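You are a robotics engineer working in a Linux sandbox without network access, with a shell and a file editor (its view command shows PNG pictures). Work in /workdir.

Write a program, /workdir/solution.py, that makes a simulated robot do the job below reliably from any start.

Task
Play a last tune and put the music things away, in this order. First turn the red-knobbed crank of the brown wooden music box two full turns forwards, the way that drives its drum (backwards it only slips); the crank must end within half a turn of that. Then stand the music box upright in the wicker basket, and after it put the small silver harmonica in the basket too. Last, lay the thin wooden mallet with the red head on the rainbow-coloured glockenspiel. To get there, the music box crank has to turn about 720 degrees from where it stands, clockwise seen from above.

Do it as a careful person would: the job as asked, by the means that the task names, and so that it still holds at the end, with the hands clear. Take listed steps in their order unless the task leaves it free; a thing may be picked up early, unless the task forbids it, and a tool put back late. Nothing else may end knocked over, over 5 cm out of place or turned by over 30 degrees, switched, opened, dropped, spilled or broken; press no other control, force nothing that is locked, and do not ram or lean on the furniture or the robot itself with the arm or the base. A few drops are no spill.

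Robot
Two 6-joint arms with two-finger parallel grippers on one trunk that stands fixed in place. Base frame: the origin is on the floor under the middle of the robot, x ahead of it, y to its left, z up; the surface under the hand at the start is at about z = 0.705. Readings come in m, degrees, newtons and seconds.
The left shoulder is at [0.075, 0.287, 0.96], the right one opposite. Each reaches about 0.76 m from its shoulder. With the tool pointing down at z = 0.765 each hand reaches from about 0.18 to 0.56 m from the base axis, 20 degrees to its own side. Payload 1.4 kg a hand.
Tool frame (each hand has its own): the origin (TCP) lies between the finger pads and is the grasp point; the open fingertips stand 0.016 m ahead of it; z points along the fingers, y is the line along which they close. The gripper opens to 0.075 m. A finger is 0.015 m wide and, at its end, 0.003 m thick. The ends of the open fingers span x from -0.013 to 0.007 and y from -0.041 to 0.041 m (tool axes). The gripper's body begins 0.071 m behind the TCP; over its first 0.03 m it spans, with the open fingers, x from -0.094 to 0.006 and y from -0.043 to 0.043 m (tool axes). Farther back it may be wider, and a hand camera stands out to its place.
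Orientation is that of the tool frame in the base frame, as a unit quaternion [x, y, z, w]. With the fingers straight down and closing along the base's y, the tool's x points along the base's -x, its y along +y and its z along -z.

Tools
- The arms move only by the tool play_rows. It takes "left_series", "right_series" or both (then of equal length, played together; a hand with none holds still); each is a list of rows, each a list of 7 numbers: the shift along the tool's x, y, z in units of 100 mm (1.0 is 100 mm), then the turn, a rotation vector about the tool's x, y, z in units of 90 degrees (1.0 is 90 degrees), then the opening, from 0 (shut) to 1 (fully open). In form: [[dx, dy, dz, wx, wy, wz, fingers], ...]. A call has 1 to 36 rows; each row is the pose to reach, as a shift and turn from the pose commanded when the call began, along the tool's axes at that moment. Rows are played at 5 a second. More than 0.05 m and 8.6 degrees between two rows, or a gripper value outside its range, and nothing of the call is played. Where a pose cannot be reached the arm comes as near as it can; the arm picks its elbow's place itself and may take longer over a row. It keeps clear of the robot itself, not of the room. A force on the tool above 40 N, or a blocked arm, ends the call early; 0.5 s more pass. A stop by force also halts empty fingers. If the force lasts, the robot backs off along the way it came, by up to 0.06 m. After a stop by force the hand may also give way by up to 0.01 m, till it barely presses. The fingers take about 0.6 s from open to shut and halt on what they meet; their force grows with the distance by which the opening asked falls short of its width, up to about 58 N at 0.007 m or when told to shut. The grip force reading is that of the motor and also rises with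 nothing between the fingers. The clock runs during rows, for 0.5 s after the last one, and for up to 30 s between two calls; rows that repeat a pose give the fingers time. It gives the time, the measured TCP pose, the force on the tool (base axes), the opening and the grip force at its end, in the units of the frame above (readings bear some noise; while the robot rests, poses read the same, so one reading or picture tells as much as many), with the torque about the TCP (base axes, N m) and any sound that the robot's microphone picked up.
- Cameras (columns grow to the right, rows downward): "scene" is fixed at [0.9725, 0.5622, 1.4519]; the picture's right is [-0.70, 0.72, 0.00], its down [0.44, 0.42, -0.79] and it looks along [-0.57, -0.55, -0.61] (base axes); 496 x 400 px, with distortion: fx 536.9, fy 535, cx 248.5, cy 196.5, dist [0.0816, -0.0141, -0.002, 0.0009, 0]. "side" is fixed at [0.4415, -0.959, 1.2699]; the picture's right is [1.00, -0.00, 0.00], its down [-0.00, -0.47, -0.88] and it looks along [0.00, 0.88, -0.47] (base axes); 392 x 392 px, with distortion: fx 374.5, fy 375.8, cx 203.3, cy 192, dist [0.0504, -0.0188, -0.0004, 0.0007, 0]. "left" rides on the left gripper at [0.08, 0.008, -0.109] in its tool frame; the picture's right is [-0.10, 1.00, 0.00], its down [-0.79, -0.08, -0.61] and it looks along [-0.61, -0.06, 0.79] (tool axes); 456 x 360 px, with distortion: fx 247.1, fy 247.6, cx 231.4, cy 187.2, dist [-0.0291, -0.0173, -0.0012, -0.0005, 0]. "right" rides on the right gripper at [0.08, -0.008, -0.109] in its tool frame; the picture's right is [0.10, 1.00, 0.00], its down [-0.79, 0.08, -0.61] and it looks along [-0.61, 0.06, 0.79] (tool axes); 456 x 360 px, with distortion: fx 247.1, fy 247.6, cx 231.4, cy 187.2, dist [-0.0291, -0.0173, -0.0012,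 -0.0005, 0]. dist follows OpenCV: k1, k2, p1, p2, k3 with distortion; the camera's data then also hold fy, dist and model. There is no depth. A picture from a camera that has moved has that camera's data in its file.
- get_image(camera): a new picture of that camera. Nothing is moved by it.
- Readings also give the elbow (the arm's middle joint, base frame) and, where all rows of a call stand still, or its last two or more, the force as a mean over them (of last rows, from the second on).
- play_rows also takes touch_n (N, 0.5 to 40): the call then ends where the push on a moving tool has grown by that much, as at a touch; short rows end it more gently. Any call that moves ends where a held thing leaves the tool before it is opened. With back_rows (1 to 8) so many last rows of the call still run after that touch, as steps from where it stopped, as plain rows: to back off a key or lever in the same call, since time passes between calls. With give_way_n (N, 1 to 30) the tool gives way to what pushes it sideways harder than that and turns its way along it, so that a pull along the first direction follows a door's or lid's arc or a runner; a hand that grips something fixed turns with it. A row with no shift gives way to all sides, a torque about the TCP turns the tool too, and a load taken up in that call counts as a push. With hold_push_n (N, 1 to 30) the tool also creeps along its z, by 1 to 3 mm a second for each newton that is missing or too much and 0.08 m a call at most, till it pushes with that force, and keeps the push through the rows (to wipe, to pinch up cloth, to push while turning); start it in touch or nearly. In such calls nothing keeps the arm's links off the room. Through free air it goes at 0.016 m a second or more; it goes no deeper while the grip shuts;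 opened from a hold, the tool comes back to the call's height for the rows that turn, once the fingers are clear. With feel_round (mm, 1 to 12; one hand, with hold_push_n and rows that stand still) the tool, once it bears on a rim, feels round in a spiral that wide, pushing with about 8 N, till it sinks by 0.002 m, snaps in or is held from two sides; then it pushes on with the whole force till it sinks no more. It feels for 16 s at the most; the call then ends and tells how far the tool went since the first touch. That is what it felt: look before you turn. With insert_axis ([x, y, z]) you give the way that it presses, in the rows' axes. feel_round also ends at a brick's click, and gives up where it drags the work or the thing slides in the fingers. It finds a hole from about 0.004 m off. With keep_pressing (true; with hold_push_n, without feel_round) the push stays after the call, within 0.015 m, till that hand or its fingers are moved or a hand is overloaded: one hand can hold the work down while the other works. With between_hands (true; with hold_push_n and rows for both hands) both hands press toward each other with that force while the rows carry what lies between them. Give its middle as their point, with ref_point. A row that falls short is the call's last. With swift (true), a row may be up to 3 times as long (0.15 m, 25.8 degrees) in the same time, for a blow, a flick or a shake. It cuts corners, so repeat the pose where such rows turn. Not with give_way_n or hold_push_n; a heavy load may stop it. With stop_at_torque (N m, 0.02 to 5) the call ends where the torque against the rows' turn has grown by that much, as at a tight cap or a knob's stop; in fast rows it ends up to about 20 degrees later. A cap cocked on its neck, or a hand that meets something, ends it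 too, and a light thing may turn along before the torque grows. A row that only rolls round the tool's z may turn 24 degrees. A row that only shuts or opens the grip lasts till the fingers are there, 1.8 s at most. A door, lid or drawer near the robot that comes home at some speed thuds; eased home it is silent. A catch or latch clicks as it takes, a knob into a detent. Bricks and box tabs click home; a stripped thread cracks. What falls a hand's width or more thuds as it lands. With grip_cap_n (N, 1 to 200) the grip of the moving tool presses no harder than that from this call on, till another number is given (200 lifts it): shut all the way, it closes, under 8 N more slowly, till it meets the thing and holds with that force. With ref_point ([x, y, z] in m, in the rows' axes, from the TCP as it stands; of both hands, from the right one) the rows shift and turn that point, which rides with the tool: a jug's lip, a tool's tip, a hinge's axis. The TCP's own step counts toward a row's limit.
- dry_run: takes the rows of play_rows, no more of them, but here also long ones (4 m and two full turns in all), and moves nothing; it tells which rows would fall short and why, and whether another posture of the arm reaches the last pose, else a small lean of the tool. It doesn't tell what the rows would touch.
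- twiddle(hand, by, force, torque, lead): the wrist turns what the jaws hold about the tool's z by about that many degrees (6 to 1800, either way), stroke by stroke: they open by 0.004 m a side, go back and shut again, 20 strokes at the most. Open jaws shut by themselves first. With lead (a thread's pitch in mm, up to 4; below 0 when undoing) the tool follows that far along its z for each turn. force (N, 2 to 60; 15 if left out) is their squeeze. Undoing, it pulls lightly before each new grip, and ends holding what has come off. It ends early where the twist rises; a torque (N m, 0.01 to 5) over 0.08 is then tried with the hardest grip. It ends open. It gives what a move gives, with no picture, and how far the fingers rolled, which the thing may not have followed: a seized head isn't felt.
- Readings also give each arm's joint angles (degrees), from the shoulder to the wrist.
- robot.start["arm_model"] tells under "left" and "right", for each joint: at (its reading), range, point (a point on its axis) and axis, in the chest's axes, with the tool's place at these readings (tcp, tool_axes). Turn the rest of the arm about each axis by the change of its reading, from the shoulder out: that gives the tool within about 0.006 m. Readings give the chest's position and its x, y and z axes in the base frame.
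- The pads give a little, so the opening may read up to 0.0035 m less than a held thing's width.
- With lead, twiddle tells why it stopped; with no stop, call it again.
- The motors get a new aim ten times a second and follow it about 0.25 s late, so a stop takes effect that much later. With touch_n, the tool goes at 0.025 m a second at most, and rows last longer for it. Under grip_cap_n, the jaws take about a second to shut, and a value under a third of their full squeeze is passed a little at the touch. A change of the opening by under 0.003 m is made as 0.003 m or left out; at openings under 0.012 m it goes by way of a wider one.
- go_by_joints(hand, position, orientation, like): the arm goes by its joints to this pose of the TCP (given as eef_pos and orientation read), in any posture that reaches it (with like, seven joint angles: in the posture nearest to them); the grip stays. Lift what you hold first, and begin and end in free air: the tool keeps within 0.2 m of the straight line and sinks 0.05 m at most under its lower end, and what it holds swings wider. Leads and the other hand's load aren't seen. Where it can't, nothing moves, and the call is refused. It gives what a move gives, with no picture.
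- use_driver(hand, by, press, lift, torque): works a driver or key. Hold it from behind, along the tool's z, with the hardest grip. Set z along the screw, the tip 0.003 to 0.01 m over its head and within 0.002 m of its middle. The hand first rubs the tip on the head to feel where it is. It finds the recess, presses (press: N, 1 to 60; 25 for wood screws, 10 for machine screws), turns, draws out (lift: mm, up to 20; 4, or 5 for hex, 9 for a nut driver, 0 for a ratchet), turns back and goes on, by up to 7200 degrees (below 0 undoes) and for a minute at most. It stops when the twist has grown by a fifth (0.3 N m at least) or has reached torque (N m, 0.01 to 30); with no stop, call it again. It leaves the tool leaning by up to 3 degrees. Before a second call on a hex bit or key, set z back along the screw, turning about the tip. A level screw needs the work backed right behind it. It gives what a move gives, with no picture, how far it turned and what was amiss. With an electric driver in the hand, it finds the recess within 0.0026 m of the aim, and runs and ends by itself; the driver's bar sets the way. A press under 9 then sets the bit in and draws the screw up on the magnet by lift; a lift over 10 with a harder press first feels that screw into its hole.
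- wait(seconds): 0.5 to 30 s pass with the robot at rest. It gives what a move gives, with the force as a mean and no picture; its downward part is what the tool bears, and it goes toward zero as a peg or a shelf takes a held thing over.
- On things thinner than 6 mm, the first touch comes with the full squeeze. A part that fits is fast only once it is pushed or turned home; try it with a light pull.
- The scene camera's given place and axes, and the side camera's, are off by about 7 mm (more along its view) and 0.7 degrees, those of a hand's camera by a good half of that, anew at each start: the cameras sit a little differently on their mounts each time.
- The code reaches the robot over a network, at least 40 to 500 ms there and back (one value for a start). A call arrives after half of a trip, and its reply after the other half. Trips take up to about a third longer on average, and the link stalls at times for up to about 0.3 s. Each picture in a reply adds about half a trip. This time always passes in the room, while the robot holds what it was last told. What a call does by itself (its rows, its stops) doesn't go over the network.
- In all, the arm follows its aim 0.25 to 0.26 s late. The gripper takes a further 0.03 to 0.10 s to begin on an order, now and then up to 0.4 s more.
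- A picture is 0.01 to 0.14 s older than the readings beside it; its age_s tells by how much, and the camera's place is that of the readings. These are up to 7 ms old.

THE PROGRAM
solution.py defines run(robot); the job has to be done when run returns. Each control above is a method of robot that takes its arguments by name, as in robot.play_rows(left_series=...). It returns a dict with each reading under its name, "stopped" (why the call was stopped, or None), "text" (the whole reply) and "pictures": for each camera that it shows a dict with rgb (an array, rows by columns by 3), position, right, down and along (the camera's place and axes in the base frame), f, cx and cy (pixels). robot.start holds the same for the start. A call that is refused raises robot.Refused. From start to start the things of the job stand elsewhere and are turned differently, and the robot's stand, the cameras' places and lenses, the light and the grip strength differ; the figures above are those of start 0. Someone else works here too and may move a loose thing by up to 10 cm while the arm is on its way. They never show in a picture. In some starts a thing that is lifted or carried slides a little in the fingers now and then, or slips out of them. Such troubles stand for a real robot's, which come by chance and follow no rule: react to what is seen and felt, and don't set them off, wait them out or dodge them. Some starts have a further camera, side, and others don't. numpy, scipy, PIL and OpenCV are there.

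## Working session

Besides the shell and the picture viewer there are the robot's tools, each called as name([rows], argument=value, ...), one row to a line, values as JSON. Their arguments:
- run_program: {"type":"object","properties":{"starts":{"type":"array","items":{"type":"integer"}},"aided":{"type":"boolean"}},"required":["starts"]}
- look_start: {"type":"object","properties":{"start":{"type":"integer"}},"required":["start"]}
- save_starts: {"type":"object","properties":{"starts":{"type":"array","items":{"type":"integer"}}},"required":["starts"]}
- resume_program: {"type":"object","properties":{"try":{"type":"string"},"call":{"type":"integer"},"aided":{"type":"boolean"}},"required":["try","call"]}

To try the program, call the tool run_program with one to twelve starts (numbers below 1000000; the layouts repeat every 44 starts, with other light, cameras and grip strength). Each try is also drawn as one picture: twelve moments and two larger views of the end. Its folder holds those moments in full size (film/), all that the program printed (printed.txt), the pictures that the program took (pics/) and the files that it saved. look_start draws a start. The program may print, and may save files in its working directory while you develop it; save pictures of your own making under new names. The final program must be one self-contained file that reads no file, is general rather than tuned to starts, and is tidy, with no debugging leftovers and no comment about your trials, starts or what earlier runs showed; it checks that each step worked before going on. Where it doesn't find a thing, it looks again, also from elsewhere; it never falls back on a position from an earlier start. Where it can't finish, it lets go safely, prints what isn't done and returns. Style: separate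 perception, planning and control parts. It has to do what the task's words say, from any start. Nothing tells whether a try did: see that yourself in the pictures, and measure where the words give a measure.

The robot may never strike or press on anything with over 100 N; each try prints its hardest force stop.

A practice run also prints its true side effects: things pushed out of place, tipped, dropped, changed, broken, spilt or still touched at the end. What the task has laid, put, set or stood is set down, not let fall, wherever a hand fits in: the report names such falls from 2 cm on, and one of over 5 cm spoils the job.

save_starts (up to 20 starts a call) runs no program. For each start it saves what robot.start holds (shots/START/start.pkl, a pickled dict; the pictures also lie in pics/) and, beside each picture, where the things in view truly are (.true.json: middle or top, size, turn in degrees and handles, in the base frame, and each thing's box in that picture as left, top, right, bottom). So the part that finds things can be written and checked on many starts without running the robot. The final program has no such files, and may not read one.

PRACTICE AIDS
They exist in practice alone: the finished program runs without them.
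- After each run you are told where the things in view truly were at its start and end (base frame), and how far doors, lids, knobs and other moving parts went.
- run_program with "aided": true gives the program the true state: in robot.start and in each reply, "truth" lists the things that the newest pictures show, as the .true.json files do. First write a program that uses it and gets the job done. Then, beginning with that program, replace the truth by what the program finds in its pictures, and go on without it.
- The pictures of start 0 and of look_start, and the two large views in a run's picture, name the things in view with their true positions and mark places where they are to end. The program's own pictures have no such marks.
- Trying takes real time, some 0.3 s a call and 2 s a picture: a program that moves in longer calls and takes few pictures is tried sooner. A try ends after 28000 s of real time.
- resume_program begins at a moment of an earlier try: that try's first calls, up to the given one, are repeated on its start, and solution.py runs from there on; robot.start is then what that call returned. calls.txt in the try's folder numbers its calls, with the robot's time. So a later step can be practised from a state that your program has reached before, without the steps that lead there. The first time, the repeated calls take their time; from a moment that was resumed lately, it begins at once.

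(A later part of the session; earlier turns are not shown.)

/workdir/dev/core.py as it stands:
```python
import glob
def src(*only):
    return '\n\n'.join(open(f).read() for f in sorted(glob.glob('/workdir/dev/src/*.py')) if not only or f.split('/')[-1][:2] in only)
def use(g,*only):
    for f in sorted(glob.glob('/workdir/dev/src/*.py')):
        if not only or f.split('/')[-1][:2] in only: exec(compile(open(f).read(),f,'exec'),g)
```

```bash
cd /workdir; cp solution.py dev/sol_010.py; cut -c1-150 runs/010_start28/trace.txt
```

```text
  0 locate baske ok (0.557 0.243 0.705 -42) sc! 0.93/1.0 ri 0.00/0.0 le 0.85/0.3 si 0.74/1.0 +28  
  0 locate glock ok (0.508 -0.449 0.705 -91) sc! 0.76/1.0 ri 0.88/0.9 le 0.00/0.0 si 0.90/1.0 +24  
  0 locate music ok (0.378 -0.130 0.705 -151) sc! 0.75/1.0 ri 0.91/1.0 le 0.00/0.0 si 0.39/1.0 +20  
  0 locate harmo ok (0.282 0.069 0.705 93) sc! 0.75/0.8 ri 0.80/1.0 le 0.95/0.9 si 0.43/0.2 +28  
  0 locate malle ok (0.382 -0.357 0.705 74) sc! 0.75/0.6 ri 0.91/1.0 le 0.00/0.0 si 0.62/0.8 +28  
  4 locate music ok (0.382 -0.132 0.705 -151) sc 0.73/1.0 si 0.36/1.0 le 0.00/0.0 ri 0.92/1.0 +24 true (0.376 -0.135 -151) 
  4 locate baske ok (0.567 0.236 0.705 -41) sc 0.93/1.0 si 0.69/1.0 le 0.87/0.3 ri 0.00/0.0 true (0.561 0.233 -41) 
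  4 locate harmo ok (0.281 0.068 0.705 93) sc 0.73/0.8 si 0.31/0.2 le 0.95/0.9 ri 0.82/1.0 true (0.275 0.062 95) 
  4 locate malle ok (0.382 -0.358 0.705 74) sc 0.64/0.6 si 0.60/0.8 le 0.00/0.0 ri 0.90/1.0 true (0.379 -0.359 75) 
  4 locate glock ok (0.514 -0.451 0.705 -91) sc 0.77/1.0 si 0.90/1.0 le 0.00/0.0 ri 0.88/0.9 true (0.510 -0.450 -90) 
  4 read_crank True 2 true -0.0 
  4 stroke right 2..-111 flip 3 
  5 follow l to (0.200 0.560 1.000 -120) lean 0 off [0, -2, 1] F [-2, -3, -1] w 0.0749 
  6 follow r to (0.325 -0.177 0.887 -150) lean 0 off [-1, 0, 0] F [-1, -2, 2] w 0.0312 
  7 locate music ok (0.381 -0.132 0.705 -151) ri 0.83/0.7 true (0.376 -0.135 -151) 
  7 read_crank True 1 true -0.0 
  8 follow r to (0.324 -0.176 0.819 -151) lean 0 off [0, 1, -1] F [0, 0, 2] w 0.0312 
  9 locate music ok (0.381 -0.132 0.705 -152) ri 0.66/0.6 +2 true (0.376 -0.135 -151) 
 10 follow r to (0.349 -0.116 0.819 105) lean 0 off [2, -1, 2] F [3, 1, -2] w 0.0312 
 11 follow r to (0.351 -0.117 0.887 105) lean 1 off [-1, -1, -1] F [0, 1, -3] w 0.0312 
 12 locate music ok (0.379 -0.134 0.705 -151) ri 0.83/1.0 true (0.376 -0.135 -151) 
 12 read_crank True -102 true 102.5 
 12 stroke right -102..-298 flip 0 
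 13 follow r to (0.353 -0.138 0.887 -73) lean 1 off [-1, 2, -1] F [-3, -2, 0] w 0.0312 
 14 locate music ok (0.378 -0.133 0.705 -151) ri 0.81/1.0 true (0.376 -0.135 -151) 
 14 read_crank True -102 true 102.5 
 15 follow r to (0.351 -0.137 0.819 -73) lean 1 off [1, 1, 0] F [0, 0, 2] w 0.0312 
 16 locate music ok (0.378 -0.134 0.705 -151) ri 0.77/1.0 true (0.376 -0.135 -151) 
 17 follow r to (0.361 -0.180 0.819 99) lean 1 off [-2, -1, 2] F [-4, 0, 1] w 0.0312 
 18 follow r to (0.359 -0.181 0.887 98) lean 1 off [1, 0, 0] F [0, 1, -2] w 0.0312 
 19 locate music ok (0.378 -0.135 0.706 -151) ri 0.87/0.9 true (0.376 -0.135 -151) 
 19 read_crank True -284 true 284.6 
 19 stroke right -284..-468 flip 3 
 20 follow r to (0.368 -0.201 0.887 -75) lean 1 off [0, 1, 0] F [-3, -1, 0] w 0.0312 
 21 locate music ok (0.378 -0.134 0.705 -151) ri 0.81/0.9 true (0.376 -0.135 -151) 
 21 read_crank True -286 true 284.6 
 22 follow r to (0.366 -0.200 0.819 -78) lean 1 off [-1, 0, 0] F [0, 0, 3] w 0.0312 
 23 locate music UNSEEN (0.378 -0.134 0.705 -151) ri 0.54/0.7 +2 true (0.376 -0.135 -151) 
 25 locate music ok (0.379 -0.133 0.705 -151) ri 0.54/0.7 sc 0.74/1.0 si 0.40/0.6 +12 true (0.376 -0.135 -151) 
 26 follow r to (0.344 -0.118 0.819 108) lean 1 off [3, -1, 1] F [1, 2, 0] w 0.0312 
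 27 follow r to (0.347 -0.119 0.887 108) lean 1 off [1, -1, -1] F [0, 0, -2] w 0.0312 
 28 locate music ok (0.378 -0.134 0.705 -151) ri 0.81/1.0 true (0.376 -0.135 -151) 
 28 read_crank True -455 true 454.9 
 28 stroke right -455..-663 flip 0 
 29 follow r to (0.348 -0.139 0.887 -66) lean 1 off [-2, 2, 0] F [-2, -2, 0] w 0.0312 
 30 locate music ok (0.377 -0.133 0.705 -151) ri 0.78/1.0 true (0.376 -0.135 -151) 
 30 read_crank True -455 true 454.9 
 31 follow r to (0.347 -0.138 0.819 -66) lean 1 off [0, 2, 0] F [0, -1, 2] w 0.0312 
 32 locate music ok (0.377 -0.133 0.705 -151) ri 0.75/1.0 true (0.376 -0.135 -151) 
 33 follow r to (0.358 -0.180 0.818 94) lean 1 off [-1, 1, 1] F [-3, 0, 0] w 0.0312 
 34 follow r to (0.357 -0.179 0.887 93) lean 1 off [-1, 0, 0] F [0, 1, -2] w 0.0312 
 35 locate music ok (0.377 -0.135 0.705 -151) ri 0.83/0.9 true (0.376 -0.135 -151) 
 35 read_crank True -648 true 648.3 
 35 stroke right -648..-735 flip 3 
 36 follow r to (0.364 -0.201 0.887 -79) lean 1 off [0, -2, 0] F [-3, -2, 1] w 0.0312 
 37 locate music ok (0.377 -0.134 0.705 -151) ri 0.79/0.8 true (0.376 -0.135 -151) 
 37 read_crank True -649 true 648.3 
 38 follow r to (0.363 -0.200 0.818 -81) lean 1 off [3, 3, 1] F [0, 0, 1] w 0.0312 
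 39 locate music UNSEEN (0.377 -0.134 0.705 -151) ri 0.57/0.6 +2 true (0.376 -0.135 -151) 
 41 locate music ok (0.377 -0.133 0.705 -151) ri 0.57/0.6 sc 0.74/1.0 si 0.42/0.6 +12 true (0.376 -0.135 -151) 
 42 follow r to (0.317 -0.173 0.818 -159) lean 1 off [1, -1, -1] F [0, 0, 0] w 0.0312 
 43 follow r to (0.318 -0.174 0.887 -159) lean 0 off [1, 0, 3] F [1, 0, -2] w 0.0312 
 44 locate music ok (0.378 -0.134 0.705 -152) ri 0.84/0.8 true (0.376 -0.135 -151) 
 44 read_crank True -719 true 720.5 
 47 locate music ok (0.377 -0.133 0.704 -152) sc 0.72/1.0 si 0.37/1.0 ri 0.85/0.8 +15 true (0.376 -0.135 -151) 
 47 locate baske ok (0.564 0.235 0.705 -41) sc 0.93/1.0 si 0.74/1.0 ri 0.00/0.0 true (0.561 0.233 -41) 
 47 locate harmo ok (0.276 0.066 0.706 93) sc 0.75/0.8 si 0.43/0.2 ri 0.83/0.9 true (0.275 0.062 95) 
 47 locate malle ok (0.379 -0.359 0.705 74) sc 0.64/0.6 si 0.63/0.8 ri 0.91/0.7 true (0.379 -0.359 75) 
 47 locate glock ok (0.510 -0.452 0.706 -90) sc 0.75/1.0 si 0.90/1.0 ri 1.02/0.2 true (0.510 -0.450 -90) 
 47 read_crank True -720 true 720.5 
 47 basket_aid None 
 47 transfer music box left g[0] cost 1.4 (0.508 0.284 0.713 49) 
 48 follow r to (0.200 -0.560 1.000 120) lean 0 off [-4, 2, -1] F [-1, 4, -3] w 0.0745 
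 49 follow l to (0.359 -0.154 0.892 27) lean 13 off [-4, 2, -18] F [6, -9, 0] w 0.0521 
 50 locate music ok (0.375 -0.136 0.704 -152) le 0.61/0.8 +2 true (0.376 -0.135 -151) 
 51 follow l to (0.357 -0.158 0.815 27) lean 11 off [0, -7, 22] F [0, 0, 1] w 0.0521 
 52 locate music ok (0.375 -0.137 0.704 -152) le 0.76/0.8 true (0.376 -0.135 -151) 
 53 follow l to (0.357 -0.159 0.780 27) lean 10 off [0, 1, 2] F [4, -7, 3] w 0.0521 
 54 locate music ok (0.375 -0.137 0.704 -152) le 0.70/0.7 true (0.376 -0.135 -151) 
 55 follow l to (0.356 -0.158 0.780 27) lean 10 off [0, -1, 1] F [-2, 3, 4] w 0.0521 
 56 fingers left ask 0.0000 got 0.0300 
 57 PRINT Trying again: the left arm fell short.
 58 follow l to (0.346 -0.150 0.960 26) lean 17 off [0, 0, -6] F [0, 2, -5] w 0.0296 
 59 follow l to (0.517 0.311 0.948 -131) lean 10 off [5, -2, 1] F [-2, -1, -3] w 0.0296 
 62 locate music UNSEEN (0.516 0.279 0.876 48) sc 0.00/0.0 si 0.00/0.4 le 0.70/0.7 true (0.515 0.276 50) 
 62 locate baske ok (0.559 0.236 0.705 -41) sc 0.89/0.8 si 0.74/0.8 le 0.92/0.2 true (0.561 0.233 -41) 
 62 locate harmo UNSEEN (0.272 0.064 0.706 94) sc 0.00/0.0 si 0.39/0.6 le 0.00/0.0 +12 true (0.275 0.062 95) 
 62 locate malle ok (0.377 -0.361 0.704 75) sc 0.63/0.6 si 0.58/0.8 le 0.00/0.0 +18 true (0.379 -0.359 75) 
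 62 locate glock ok (0.509 -0.454 0.706 -90) sc 0.75/1.0 si 0.89/1.0 le 0.00/0.0 true (0.510 -0.450 -90) 
 63 follow l to (0.511 0.312 0.945 -131) lean 10 off [-1, 0, -6] F [8, 0, -2] w 0.0296 
 64 follow l to (0.511 0.312 0.817 -131) lean 10 off [3, -3, 3] F [0, 0, -3] w 0.0296 
 67 locate baske ok (0.559 0.236 0.705 -41) le 0.75/0.1 sc 0.90/0.8 si 0.75/0.6 true (0.561 0.233 -41) 
 68 follow l to (0.511 0.312 0.775 -131) lean 10 off [2, -2, 10] F [4, 0, 3] w 0.0296 
 69 fingers left ask 0.0456 got 0.0456 
 70 follow l to (0.513 0.310 0.888 -131) lean 10 off [-1, -1, -2] F [1, 0, -2] w 0.0456 
 73 locate music ok (0.505 0.284 0.713 48) sc 0.00/0.0 si 0.37/0.2 le 0.80/0.8 true (0.504 0.279 50) 
 73 locate baske ok (0.559 0.237 0.705 -42) sc 0.88/0.8 si 0.71/0.9 le 0.91/0.2 true (0.561 0.233 -41) 
 73 locate harmo UNSEEN (0.272 0.065 0.706 94) sc 0.00/0.0 si 0.40/0.6 le 0.00/0.0 +18 true (0.275 0.062 95) 
 73 locate malle ok (0.377 -0.360 0.704 75) sc 0.64/0.6 si 0.61/0.8 le 0.00/0.0 +18 true (0.379 -0.359 75) 
 73 locate glock ok (0.509 -0.453 0.706 -90) sc 0.75/1.0 si 0.89/1.0 le 0.00/0.0 true (0.510 -0.450 -90) 
 76 locate music ok (0.505 0.283 0.713 48) sc 0.00/0.0 si 0.36/0.2 le 0.77/0.8 true (0.504 0.279 50) 
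 76 locate baske ok (0.560 0.237 0.705 -42) sc 0.88/0.8 si 0.70/0.9 le 0.91/0.2 true (0.561 0.233 -41) 
 76 locate harmo UNSEEN (0.272 0.065 0.706 94) sc 0.00/0.0 si 0.39/0.6 le 0.00/0.0 +18 true (0.275 0.062 95) 
 76 locate malle ok (0.377 -0.360 0.704 75) sc 0.65/0.6 si 0.61/0.8 le 0.00/0.0 +18 true (0.379 -0.359 75) 
 76 locate glock ok (0.509 -0.453 0.706 -90) sc 0.74/1.0 si 0.90/1.0 le 0.00/0.0 true (0.510 -0.450 -90) 
 77 follow l to (0.247 0.092 0.930 132) lean 0 off [4, 1, 0] F [2, -2, 1] w 0.0456 
 80 locate harmo ok (0.271 0.064 0.706 94) le 0.94/1.0 sc 0.77/0.8 si 0.40/0.6 true (0.275 0.062 95) 
 80 basket_aid None 
 80 transfer harmonica left g[9] cost 0.7 (0.582 0.173 0.713 139) 
 81 follow l to (0.269 0.084 0.887 94) lean 0 off [1, -2, -2] F [1, 1, 2] w 0.0536 
 82 locate harmo ok (0.271 0.064 0.706 94) le 0.82/1.0 true (0.275 0.062 95) 
 83 follow l to (0.269 0.084 0.760 94) lean 0 off [-2, 2, -1] F [-1, 1, 2] w 0.0536 
 84 locate harmo ok (0.270 0.063 0.706 94) le 0.75/1.0 true (0.275 0.062 95) 
 85 follow l to (0.269 0.083 0.725 94) lean 0 off [0, 0, 2] F [0, 2, 2] w 0.0536 
 86 locate harmo ok (0.270 0.063 0.706 94) le 0.61/1.0 +2 true (0.275 0.062 95) 
 87 follow l to (0.269 0.083 0.725 94) lean 0 off [0, 0, 0] F [0, 1, 2] w 0.0536 
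 88 fingers left ask 0.0000 got 0.0274 
 89 follow l to (0.269 0.082 0.890 94) lean 0 off [-2, 1, 0] F [1, 0, -2] w 0.0274 
 90 locate harmo ok (0.267 0.062 0.869 94) le 0.59/0.7 true (0.271 0.062 95) 
 91 PRINT Trying again: the left arm fell short.
 92 follow l to (0.565 0.188 0.898 138) lean 13 off [-3, -2, 7] F [-12, 2, -4] w 0.0274 
 95 locate music ok (0.503 0.283 0.713 49) sc 0.70/0.9 si 0.33/0.2 le 0.00/0.0 +12 true (0.504 0.279 50) 
 95 locate baske ok (0.558 0.237 0.705 -42) sc 0.82/0.8 si 0.72/0.8 le 0.87/0.2 true (0.561 0.233 -41) 
 95 locate harmo UNSEEN (0.580 0.170 0.889 138) sc 0.00/0.0 si 0.00/0.0 le 0.53/0.5 true (0.581 0.169 139) 
 95 locate malle ok (0.376 -0.360 0.704 75) sc 0.78/0.2 si 0.59/0.8 le 0.00/0.0 +18 true (0.379 -0.359 75) 
 95 locate glock ok (0.508 -0.453 0.706 -90) sc 0.75/1.0 si 0.90/1.0 le 0.72/0.4 true (0.510 -0.450 -90) 
 96 follow l to (0.563 0.188 0.894 139) lean 12 off [3, 1, -2] F [4, -2, 0] w 0.0274 
 97 follow l to (0.564 0.188 0.764 139) lean 6 off [-2, -3, 0] F [-6, 0, -1] w 0.0274 
100 locate baske ok (0.558 0.237 0.705 -41) le 0.00/0.0 sc 0.78/0.8 si 0.74/0.4 true (0.561 0.233 -41) 
101 follow l to (0.564 0.188 0.730 139) lean 6 off [-1, 2, 6] F [9, -2, 3] w 0.0274 
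102 fingers left ask 0.0434 got 0.0433 
103 follow l to (0.560 0.190 0.890 139) lean 11 off [1, 1, -1] F [0, 0, -2] w 0.0433 
106 locate music ok (0.502 0.283 0.713 49) sc 0.70/0.9 si 0.35/0.2 le 0.00/0.0 +9 true (0.504 0.279 50) 
106 locate baske ok (0.558 0.236 0.705 -42) sc 0.82/0.7 si 0.74/0.9 le 0.86/0.2 true (0.561 0.233 -41) 
106 locate harmo ok (0.578 0.174 0.713 141) sc 0.82/0.8 si 0.00/0.0 le 0.81/1.0 true (0.580 0.172 142) 
106 locate malle ok (0.376 -0.360 0.704 75) sc 0.67/0.4 si 0.57/0.8 le 0.00/0.0 +18 true (0.379 -0.359 75) 
106 locate glock ok (0.508 -0.453 0.706 -90) sc 0.75/1.0 si 0.89/1.0 le 0.80/0.2 true (0.510 -0.450 -90) 
109 locate music ok (0.502 0.282 0.713 50) sc 0.70/0.9 si 0.25/0.2 le 0.00/0.0 +9 true (0.504 0.279 50) 
109 locate baske ok (0.558 0.236 0.705 -42) sc 0.80/0.7 si 0.72/0.9 le 0.92/0.2 true (0.561 0.233 -41) 
109 locate harmo ok (0.578 0.174 0.713 141) sc 0.82/0.8 si 0.00/0.0 le 0.81/1.0 true (0.580 0.172 142) 
109 locate malle ok (0.376 -0.360 0.704 75) sc 0.67/0.4 si 0.58/0.8 le 0.00/0.0 +18 true (0.379 -0.359 75) 
109 locate glock ok (0.508 -0.453 0.706 -90) sc 0.75/1.0 si 0.90/1.0 le 0.79/0.2 true (0.510 -0.450 -90) 
109 transfer mallet right g[0] cost 0.0 (0.508 -0.471 0.728 90) 
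110 follow l to (0.200 0.560 1.000 -120) lean 0 off [3, 0, 0] F [1, 3, 2] w 0.0749 
111 follow r to (0.385 -0.326 0.887 -105) lean 0 off [0, 2, -5] F [0, 0, 1] w 0.0395 
112 locate malle ok (0.376 -0.360 0.704 75) ri 0.95/0.7 true (0.379 -0.359 75) 
113 follow r to (0.386 -0.326 0.756 -105) lean 0 off [3, -2, 1] F [0, -1, 3] w 0.0395 
114 locate malle ok (0.376 -0.360 0.705 74) ri 0.81/0.7 true (0.379 -0.359 75) 
115 follow r to (0.386 -0.327 0.721 -106) lean 0 off [0, -1, 1] F [0, 0, 3] w 0.0395 
116 locate malle ok (0.376 -0.361 0.705 74) ri 0.73/0.7 true (0.379 -0.359 75) 
117 fingers right ask 0.0000 got 0.0068 
118 follow r to (0.384 -0.328 0.887 -105) lean 1 off [0, 1, 2] F [1, 0, -2] w 0.0068 
119 locate malle UNSEEN (0.374 -0.359 0.872 75) ri 0.00/0.0 true (0.376 -0.359 75) 
120 follow r to (0.508 -0.437 0.887 -90) lean 0 off [-1, -2, 0] F [-12, 2, -1] w 0.0068 
123 locate music ok (0.502 0.283 0.713 50) sc 0.70/0.9 si 0.20/0.1 ri 0.00/0.0 +6 true (0.504 0.279 50) 
123 locate baske ok (0.558 0.236 0.705 -41) sc 0.83/1.0 si 0.65/0.7 ri 0.00/0.0 true (0.561 0.233 -41) 
123 locate harmo ok (0.578 0.174 0.713 141) sc 0.87/0.8 si 0.00/0.0 ri 0.00/0.0 true (0.580 0.172 142) 
123 locate malle UNSEEN (0.505 -0.475 0.869 90) sc 0.00/0.0 si 0.74/0.2 ri 0.00/0.0 true (0.507 -0.472 89) 
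123 locate glock ok (0.509 -0.452 0.706 -90) sc 0.74/1.0 si 0.87/0.9 ri 0.98/0.6 true (0.510 -0.450 -90) 
124 follow r to (0.511 -0.435 0.887 -91) lean 1 off [1, 2, 0] F [-4, 0, -1] w 0.0068 
125 follow r to (0.511 -0.435 0.775 -91) lean 1 off [3, -3, 1] F [0, 1, 2] w 0.0068 
128 locate glock ok (0.510 -0.452 0.706 -90) ri 0.96/0.5 sc 0.74/0.3 si 0.91/0.7 true (0.510 -0.450 -90) 
129 follow r to (0.512 -0.436 0.741 -91) lean 1 off [0, 3, 5] F [0, -1, 4] w 0.0068 
130 fingers right ask 0.0228 got 0.0224 
131 follow r to (0.513 -0.432 0.887 -90) lean 1 off [0, -1, -3] F [1, 0, -2] w 0.0228 
134 locate music ok (0.503 0.283 0.713 50) sc 0.70/0.9 si 0.05/0.1 ri 0.00/0.0 +6 true (0.504 0.279 50) 
134 locate baske ok (0.559 0.236 0.705 -41) sc 0.82/1.0 si 0.67/0.7 ri 0.00/0.0 true (0.561 0.233 -41) 
134 locate harmo ok (0.578 0.175 0.713 141) sc 0.84/0.8 si 0.00/0.0 ri 0.00/0.0 true (0.580 0.172 142) 
134 locate malle ok (0.509 -0.466 0.728 89) sc 0.23/0.6 si 0.51/0.9 ri 0.71/0.7 +18 true (0.511 -0.466 89) 
134 locate glock ok (0.510 -0.452 0.706 -90) sc 0.73/0.8 si 0.90/0.8 ri 0.97/0.6 true (0.510 -0.450 -90) 
135 follow r to (0.200 -0.560 1.000 120) lean 0 off [-1, 0, -1] F [0, -1, 0] w 0.0749 
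135 cpu 46
```

```bash
cd /workdir; ls; wc -l dev/src/*; cat dev/build.sh
```

```text
__pycache__
dev
pics
runs
shots
solution.py
start0
v
   10 dev/src/00_head.py
   99 dev/src/10_geometry.py
  100 dev/src/15_shapes.py
   52 dev/src/17_bodies.py
   56 dev/src/20_kinematics.py
  269 dev/src/40_vision.py
   88 dev/src/45_belief.py
  224 dev/src/47_world.py
  156 dev/src/50_reach.py
  294 dev/src/55_plans.py
   76 dev/src/60_control.py
  337 dev/src/70_job.py
 1761 total
cd /workdir/dev; python -c "
import core,sys
s=core.src().replace('\n\n\n\n','\n\n\n')
open('/workdir/solution.py','w').write(s+(open('rec.py').read() if len(sys.argv)<2 else ''))" $1; python -m py_compile ../solution.py; wc -l ../solution.py
```

```bash
cd /workdir; cat dev/src/60_control.py dev/src/70_job.py
```

```text
# ======================================================================================
# Control
# ======================================================================================

class Setback(Exception):
    """A step did not go as planned; it may be tried anew."""


class Unfinished(Exception):
    """The job cannot be taken further."""


class Rig:
    """Moves the arms and takes pictures, and passes all that they tell on to the world."""
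    FRICTION = np.radians([0.25, 0.7, 0.35, 0.28, 0.4, 0.33])
    ROW_UNITS = np.repeat([10, 2 / np.pi], 3)
    MOST_ROWS = 36

    def __init__(self, robot, world):
        self.robot, self.world = robot, world
        self.leads = {side: np.zeros(6) for side in world.arms}
        self.openings = dict.fromkeys(world.arms, 1.0)

    def _play(self, side, twists, **options):
        rows = [[*(twist * self.ROW_UNITS).tolist(), self.openings[side]] for twist in twists]
        try:
            readings = self.robot.play_rows(**{f"{side}_series": rows}, **options)
        except self.robot.Refused as refusal:
            raise Setback(f"a move was refused: {refusal}") from None
        self.world.feel(readings)
        if readings["stopped"]:
            self.leads[side] = np.zeros(6)
            raise Setback(f"the {side} arm was stopped: {readings['stopped']}")

    def follow(self, side, path, stride=0.04):
        """Go through a row of true joint angles, starting from where the arm is read to be. The commands lead
        each joint by as much as friction holds it back."""
        arm, belief = self.world.arms[side], self.world.belief
        path = np.vstack([belief.joints[side], (path - belief.error(side)).clip(arm.low + DEG, arm.high - DEG)])
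        path = resample(path, np.abs(np.diff(path, axis=0)).max(1) / 0.005)
        leads = [self.leads[side]]
        for step in np.diff(path, axis=0):
            leads.append(np.clip(leads[-1] + 3 * step, -self.FRICTION, self.FRICTION))
        self.leads[side], commands = leads[-1], path + leads
        distance, angle = apart(arm.pose(commands[:-1]), arm.pose(commands[1:]))
        commands = resample(commands, np.maximum(distance / stride, angle / min(8 * DEG, 5 * stride)))
        tools = arm.pose(np.vstack([commands, commands[-1]]))
        for first in range(0, len(tools) - 1, self.MOST_ROWS):
            self._play(side, to_twist(inverse(tools[first]) @ tools[first + 1:first + 1 + self.MOST_ROWS]))
        if apart(arm.pose(path[-1]), arm.pose(belief.joints[side]))[0] > 0.035:
            raise Setback(f"the {side} arm fell short")

    def settle(self, side, joints, tolerance=0.002):
        """Take out what is left between the tool and the place that these joint angles give it."""
        for _ in range(2):
            if apart(self.world.arms[side].pose(joints), self.world.tool(side))[0] > tolerance:
                self.follow(side, [joints], 0.01)

    def aim_fingers(self, side, width):
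        """Have the fingers go to a width during the next move."""
        self.openings[side] = min(width / FULL_OPENING, 1.0)

    def fingers(self, side, width, force=200):
        self.aim_fingers(side, width)
        self._play(side, np.zeros((3, 6)), grip_cap_n=force)
        return self.world.widths[side]

    def views(self, *cameras):
        return [self.world.develop(camera, self.robot.get_image(camera=camera)["pictures"][camera]) for camera in cameras]


def resample(path, lengths):
    """Points along a path, evenly spaced and at most 1 apart, given the length of each of its pieces."""
    marks = np.r_[0, np.cumsum(lengths + 1e-9)]
    places = np.linspace(0, marks[-1], int(marks[-1]) + 2)
    return np.stack([np.interp(places, marks, column) for column in path.T], 1)
class Job:
    """Does the steps in their order, looks whether each has worked, and tries again where it has not."""
    WINDING = -720 * DEG
    SLOW, LADEN = 0.01, 0.025

    def __init__(self, robot):
        self.world = World(robot.start)
        self.rig = Rig(robot, self.world)
        self.reach = {side: Reach(self.world, side) for side in self.world.arms}
        self.mover, self.winder = Mover(self.world, self.reach), Winder(self.reach)
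        self.fixed = [camera for camera in self.world.cameras if camera not in self.reach]
        self.first_views = [self.world.develop(*item) for item in robot.start["pictures"].items()]
        self.out, self.side = set(self.reach), "right"
        self.carried, self.crank_goal = None, None
        self.basket_offset, self.basket_moves = np.zeros(3), 0

    def steps(self):
        return [("turning the crank twice", self.wind, 18),
                ("standing the music box in the basket", lambda: self.put(BOX), 12),
                ("putting the harmonica in the basket", lambda: self.put(HARMONICA), 12),
                ("sliding the basket back to its place", self.return_basket, 5),
                ("laying the mallet on the glockenspiel", lambda: self.put(MALLET), 12)]

    def do(self):
        steps = self.steps()
        try:
            for name in (BASKET, GLOCKENSPIEL, BOX, HARMONICA, MALLET):
                self.world.locate(name, self.first_views)
            while steps:
                self.persist(*steps[0][1:])
                steps.pop(0)
        except Unfinished as reason:
            print(f"Not done: {', '.join(words for words, _, _ in steps)} ({reason}).")
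        try:
            self.persist(self.withdraw, 5)
        except Unfinished as reason:
            print(f"Not done: taking the hands away ({reason}).")

    def persist(self, step, tries):
        """Repeat a step until it reports that its aim is met."""
        trouble = "it did not work out"
        for _ in range(tries):
            try:
                self.recover()
                if step():
                    return
            except Setback as setback:
                trouble = str(setback)
                print(f"Trying again: {trouble}.")
        raise Unfinished(trouble)

    # Looking

    def look_round(self, *needed):
        """Bring all things up to date. Those that are needed are sought with the hands' cameras if they don't show."""
        views = self.rig.views(*self.fixed, *sorted(self.out))
        missing = [name for name in SHAPES if not self.world.locate(name, views) and name in needed]
        for name in missing:
            self.seek(name)
        return views

    def seek(self, name):
        places = [self.world.frame(name)[:3, 3]] if name in self.world.belief.anchors else []
        places += [vector(x, y, TABLE) for y in (0.35, 0.05, -0.05, -0.35) for x in (0.33, 0.6)]
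        for place in places:
            views = self.look_at("left" if place[1] > 0 else "right", place, 0.35)
            if self.world.locate(name, views + self.rig.views(*self.fixed), lost=True):
                return
        raise Unfinished(f"the {name} was not found")

    def look_at(self, side, place, distance):
        self.travel(side, self.reach[side].vantage(place, distance), Body.empty(FULL_OPENING))
        return self.rig.views(side)

    def confirm(self, name, views, leeway, must_show=False):
        """Refine a thing's frame, and make sure that it is still about where it was."""
        before = self.world.frame(name)
        seen = self.world.locate(name, views)
        if not seen and not any(view.camera in self.fixed for view in views):
            seen = self.world.locate(name, views + self.rig.views(*self.fixed))
        distance, angle = apart(before, self.world.frame(name))
        if distance > leeway or angle > 8 * leeway:
            raise Setback(f"the {name} is not where it was")
        if must_show and not seen:
            self.seek(name)
            raise Setback(f"the {name} did not show")

    def read_crank(self, views, middle):
        for _ in range(2):
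            if self.world.read_crank(views, middle):
                return
            views = self.look_at(self.side, self.world.frame(BOX)[:3, 3], 0.3) + self.rig.views(*self.fixed)
            if not self.world.locate(BOX, views, lost=True):
                self.seek(BOX)
        raise Setback("the knob did not show")

    # Moving

    def body(self, side):
        name = self.world.held_by(side)
        if name:
            return Body.holding(name, inverse(self.world.tool(side)) @ self.world.frame(name), self.world.widths[side] + LET_GO)
        return Body.empty(self.rig.openings[side] * FULL_OPENING)

    def rise(self, side):
        body, tool = self.body(side), self.world.tool(side)
        if body.lowest(tool) < CRUISE - 0.02:
            path = self.reach[side].column(tool, body, np.linspace(0, 1, 9)[1:])[0]
            self.rig.follow(side, self.world.arms[side].solve(path), 0.02)

    def park(self, side):
        self.rise(side)
        self.rig.aim_fingers(side, FULL_OPENING)
        self.rig.follow(side, self.reach[side].transit(self.reach[side].parked(), self.body(side)))
        self.out.discard(side)

    def travel(self, side, joints, body):
        """Bring one hand to a posture at cruising height, with the other one out of its way."""
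        for other in self.out - {side}:
            self.park(other)
        self.out.add(side)
        self.side = side
        self.rise(side)
        self.rig.follow(side, self.reach[side].transit(joints, body), 0.04 if body.load is None else self.LADEN)

    def descend(self, side, tool, body, height, stride):
        """Move over a tool frame, then straight down to this height above it."""
        reach = self.reach[side]
        now = self.world.tool(side)[2, 3] - reach.stance(tool, body.feet)[0][2, 3]
        path = reach.along(shift(np.outer(np.linspace(max(now, height), height, 9), Z)) @ tool, body)
        self.rig.follow(side, path, stride)
        return path[-1]

    def check_hold(self, side):
        name = self.world.held_by(side)
        if name and self.world.widths[side] < 0.6 * self.carried.grip.width - 0.002:
            self.world.leave(name, dropped=True)
            raise Setback(f"the {name} left the fingers")

    def recover(self):
        """Get back to where any step can begin: the hands high, and holding only what they are known to hold."""
        for side in sorted(self.out):
            self.check_hold(side)
            if not self.world.held_by(side) and self.rig.openings[side] == 0:
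                self.rig.fingers(side, self.world.widths[side] + LET_GO)
            self.rise(side)

    def withdraw(self):
        for side in self.reach:
            if self.world.held_by(side):
                self.set_aside(self.world.held_by(side))
        for side in sorted(self.out):
            self.park(side)
        return True

    # Taking and setting down

    def close_in(self, name, way):
        """Bring the open fingers around a thing, checking by eye at each stage."""
        side, body = way.side, Body.empty(way.grip.opening)
        self.rig.aim_fingers(side, way.grip.opening)
        self.travel(side, self.reach[side].above(self.world.frame(name) @ way.approach, body), body)
        self.confirm(name, self.rig.views(side), 0.025, must_show=True)
        for height, stride in ((0.035, 0.02), (0, self.SLOW)):
            self.descend(side, self.world.frame(name) @ way.approach, body, height, stride)
            self.confirm(name, self.rig.views(side), 0.012)
        self.rig.settle(side, self.reach[side].along(self.world.frame(name) @ way.approach, body))

    def pick(self, name, way):
        self.close_in(name, way)
        width = self.rig.fingers(way.side, 0)
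        if not way.grip.width - 0.0065 < width < way.grip.width + 0.005:
            self.rig.fingers(way.side, way.grip.opening)
            raise Setback(f"the fingers did not shut on the {name} as they should")
        self.world.take(name, way.side, way.grip.frame)
        self.carried = way
        self.rise(way.side)
        self.check_hold(way.side)
        self.world.locate(name, self.rig.views(way.side))

    def grip_as_seen(self, name):
        frame = inverse(self.world.frame(name)) @ self.world.tool(self.carried.side)
        return Grip(frame, self.carried.grip.width, self.carried.grip.opening)

    def carry_over(self, name, goal):
        side = self.carried.side
        body = self.body(side)
        self.travel(side, self.reach[side].above(goal @ self.grip_as_seen(name).frame, body), body)
        self.check_hold(side)

    def set_down(self, name, goal, host=None):
        """Lower a held thing until it stands, and let go. A goal on a host follows the host."""
        side = self.carried.side
        on_host = inverse(self.world.frame(host)) @ goal if host else None
        for height, stride in ((0.03, 0.015), (-0.004 - 0.008 * (name == BOX), 0.006)):
            goal = self.world.frame(host) @ on_host if host else goal
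            self.descend(side, goal @ self.grip_as_seen(name).frame, self.body(side), height, stride)
            self.check_hold(side)
            if host and height > 0:
                self.confirm(host, self.rig.views(side, *self.fixed), 0.02)
        self.rig.fingers(side, self.world.widths[side] + LET_GO)
        self.world.leave(name)
        self.rise(side)

    def set_aside(self, name, spot=None):
        """Stand a held thing on the table: at the given spot while that is free, else at the easiest one."""
        side = self.carried.side
        if spot is not None:
            self.carry_over(name, spot)
        self.look_round()
        things = {**self.world.resting(), name: self.world.frame(name)}
        spots = np.vstack([self.mover.spots(name, things)] + ([] if spot is None else [spot[None]]))
        costs = self.mover.place_costs(name, side, self.grip_as_seen(name), spots, things)
        if not np.isfinite(costs).any():
            raise Unfinished(f"there is no room to set the {name} down")
        if spot is None or not np.isfinite(costs[-1]):
            spot = spots[costs.argmin()]
            self.carry_over(name, spot)
        self.set_down(name, spot)

    def deliver(self, name):
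        """Take a held thing to its host and set it down there, or aside if the host has no place within reach."""
        side, host = self.carried.side, HOSTS[name]
        goal = self.carried.goal
        for _ in range(3):
            self.carry_over(name, goal)
            before = self.world.frame(host)
            self.look_round()
            way = self.mover.finisher(name, self.world.resting())(side, self.grip_as_seen(name), near=True)
            if not way:
                break
            goal = self.carried.goal = way.goal
            if apart(before, self.world.frame(host))[0] < 0.02:
                self.carry_over(name, goal)
                return self.set_down(name, goal, host)
        return self.set_aside(name)

    def slide_basket(self, way):
        offset, side = (way.goal - self.world.frame(BASKET))[:3, 3], way.side
        self.close_in(BASKET, way)
        if self.rig.fingers(side, 0, force=12) < 0.004:
            raise Setback("the fingers missed the basket's rim")
        before, body = self.world.frame(BASKET), Body.empty(way.grip.width)
        path = self.reach[side].along(shift(np.outer(np.linspace(0, 1, 9)[1:], offset)) @ before @ way.approach, body)
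        start = self.world.tool(side)
        try:
            self.rig.follow(side, path, 0.006)
        finally:
            slid = (self.world.tool(side) - start)[:3, 3] * [1, 1, 0]
            self.world.slide(with_basket_moved(self.world.resting(), slid))
            self.basket_offset += slid
        self.rig.fingers(side, way.grip.opening)
        self.rise(side)

    # The steps. Each does one piece of work and returns whether its aim is met.

    def wind(self):
        if self.world.held_by(self.side):
            return self.set_aside(BOX, self.carried.goal)
        if self.crank_goal is None:
            self.read_crank(self.look_round(BOX, BASKET), 0.0)
            self.crank_goal = self.world.crank + self.WINDING
        if abs(self.world.crank - self.crank_goal) < 14 * DEG:
            return True
        things = self.world.resting()
        stroke = self.winder.stroke(things, self.world.crank, self.crank_goal, self.side)
        if stroke and np.isfinite(self.winder.turn_costs(things[BOX][None], things)[0]):
            return self.turn_crank(stroke)
        way = self.mover.staging(BOX, things, self.mover.picks(BOX, things), self.mover.finishes(BOX, self.mover.finisher(BOX, things)),
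                                 lambda spots: self.winder.turn_costs(spots, things))
        if not way:
            raise Unfinished("the crank is out of reach")
        return self.pick(BOX, way)

    def turn_crank(self, stroke):
        side, body, reach = stroke.side, self.winder.body, self.reach[stroke.side]

        def tools(cranks):
            return self.winder.tools(self.world.frame(BOX), cranks, stroke.flip)

        self.rig.aim_fingers(side, self.winder.OPENING)
        self.travel(side, reach.above(tools(self.world.crank), body), body)
        views = self.rig.views(side)
        self.confirm(BOX, views, 0.025, must_show=True)
        if not self.world.read_crank(views, self.world.crank) or abs(self.world.crank - stroke.cranks[0]) > 12 * DEG:
            self.read_crank(views, self.world.crank)
            raise Setback("the knob is not where it was")
        self.descend(side, tools(self.world.crank), body, 0, self.SLOW)
        self.confirm(BOX, self.rig.views(side), 0.012)
        first, last = self.world.crank, stroke.cranks[-1]
        cranks = np.r_[np.linspace(first, last, len(stroke.cranks)), last + np.sign(first - last) * 8 * DEG]
        try:
            self.rig.follow(side, reach.along(tools(cranks), body), 0.024)
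        finally:
            self.world.crank = (first + last) / 2
            self.world.belief.loosen(BOX, lying(0.003, 3))
        self.rise(side)
        views = self.rig.views(side)
        self.confirm(BOX, views, np.inf)
        self.read_crank(views, self.world.crank)

    def put(self, name):
        host = HOSTS[name]
        if self.world.held_by(self.side):
            if self.carried.goal[2, 3] > TABLE + BASKET_FLOOR / 2:
                return self.deliver(name)
            return self.set_aside(name, self.carried.goal)
        views = self.look_round(name, host)
        if self.world.support(name, self.world.frame(name)[:3, 3])[0] == host:
            return True
        if name == BOX:
            self.read_crank(views, self.world.crank)
        things = self.world.resting()
        if host == BASKET and self.basket_moves < 3:
            names = [thing for thing in (BOX, HARMONICA)[name != BOX:] if thing in things]
            way = self.mover.basket_aid(names, things, self.basket_offset)
            if way:
                self.basket_moves += 1
                return self.slide_basket(way)
        way = self.mover.transfer(name, things)
        if not way:
            raise Unfinished(f"no hand can take the {name} to the {host}")
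        return self.pick(name, way)

    def return_basket(self):
        if np.linalg.norm(self.basket_offset) <= BASKET_LEEWAY:
            return True
        self.look_round(BASKET)
        for share in (1.0, 0.75):
            way = self.mover.drag(self.world.resting(), -share * self.basket_offset, known_free=True)
            if way:
                return self.slide_basket(way)
        raise Unfinished("no hand can slide the basket")


def run(robot):
    Job(robot).do()
```

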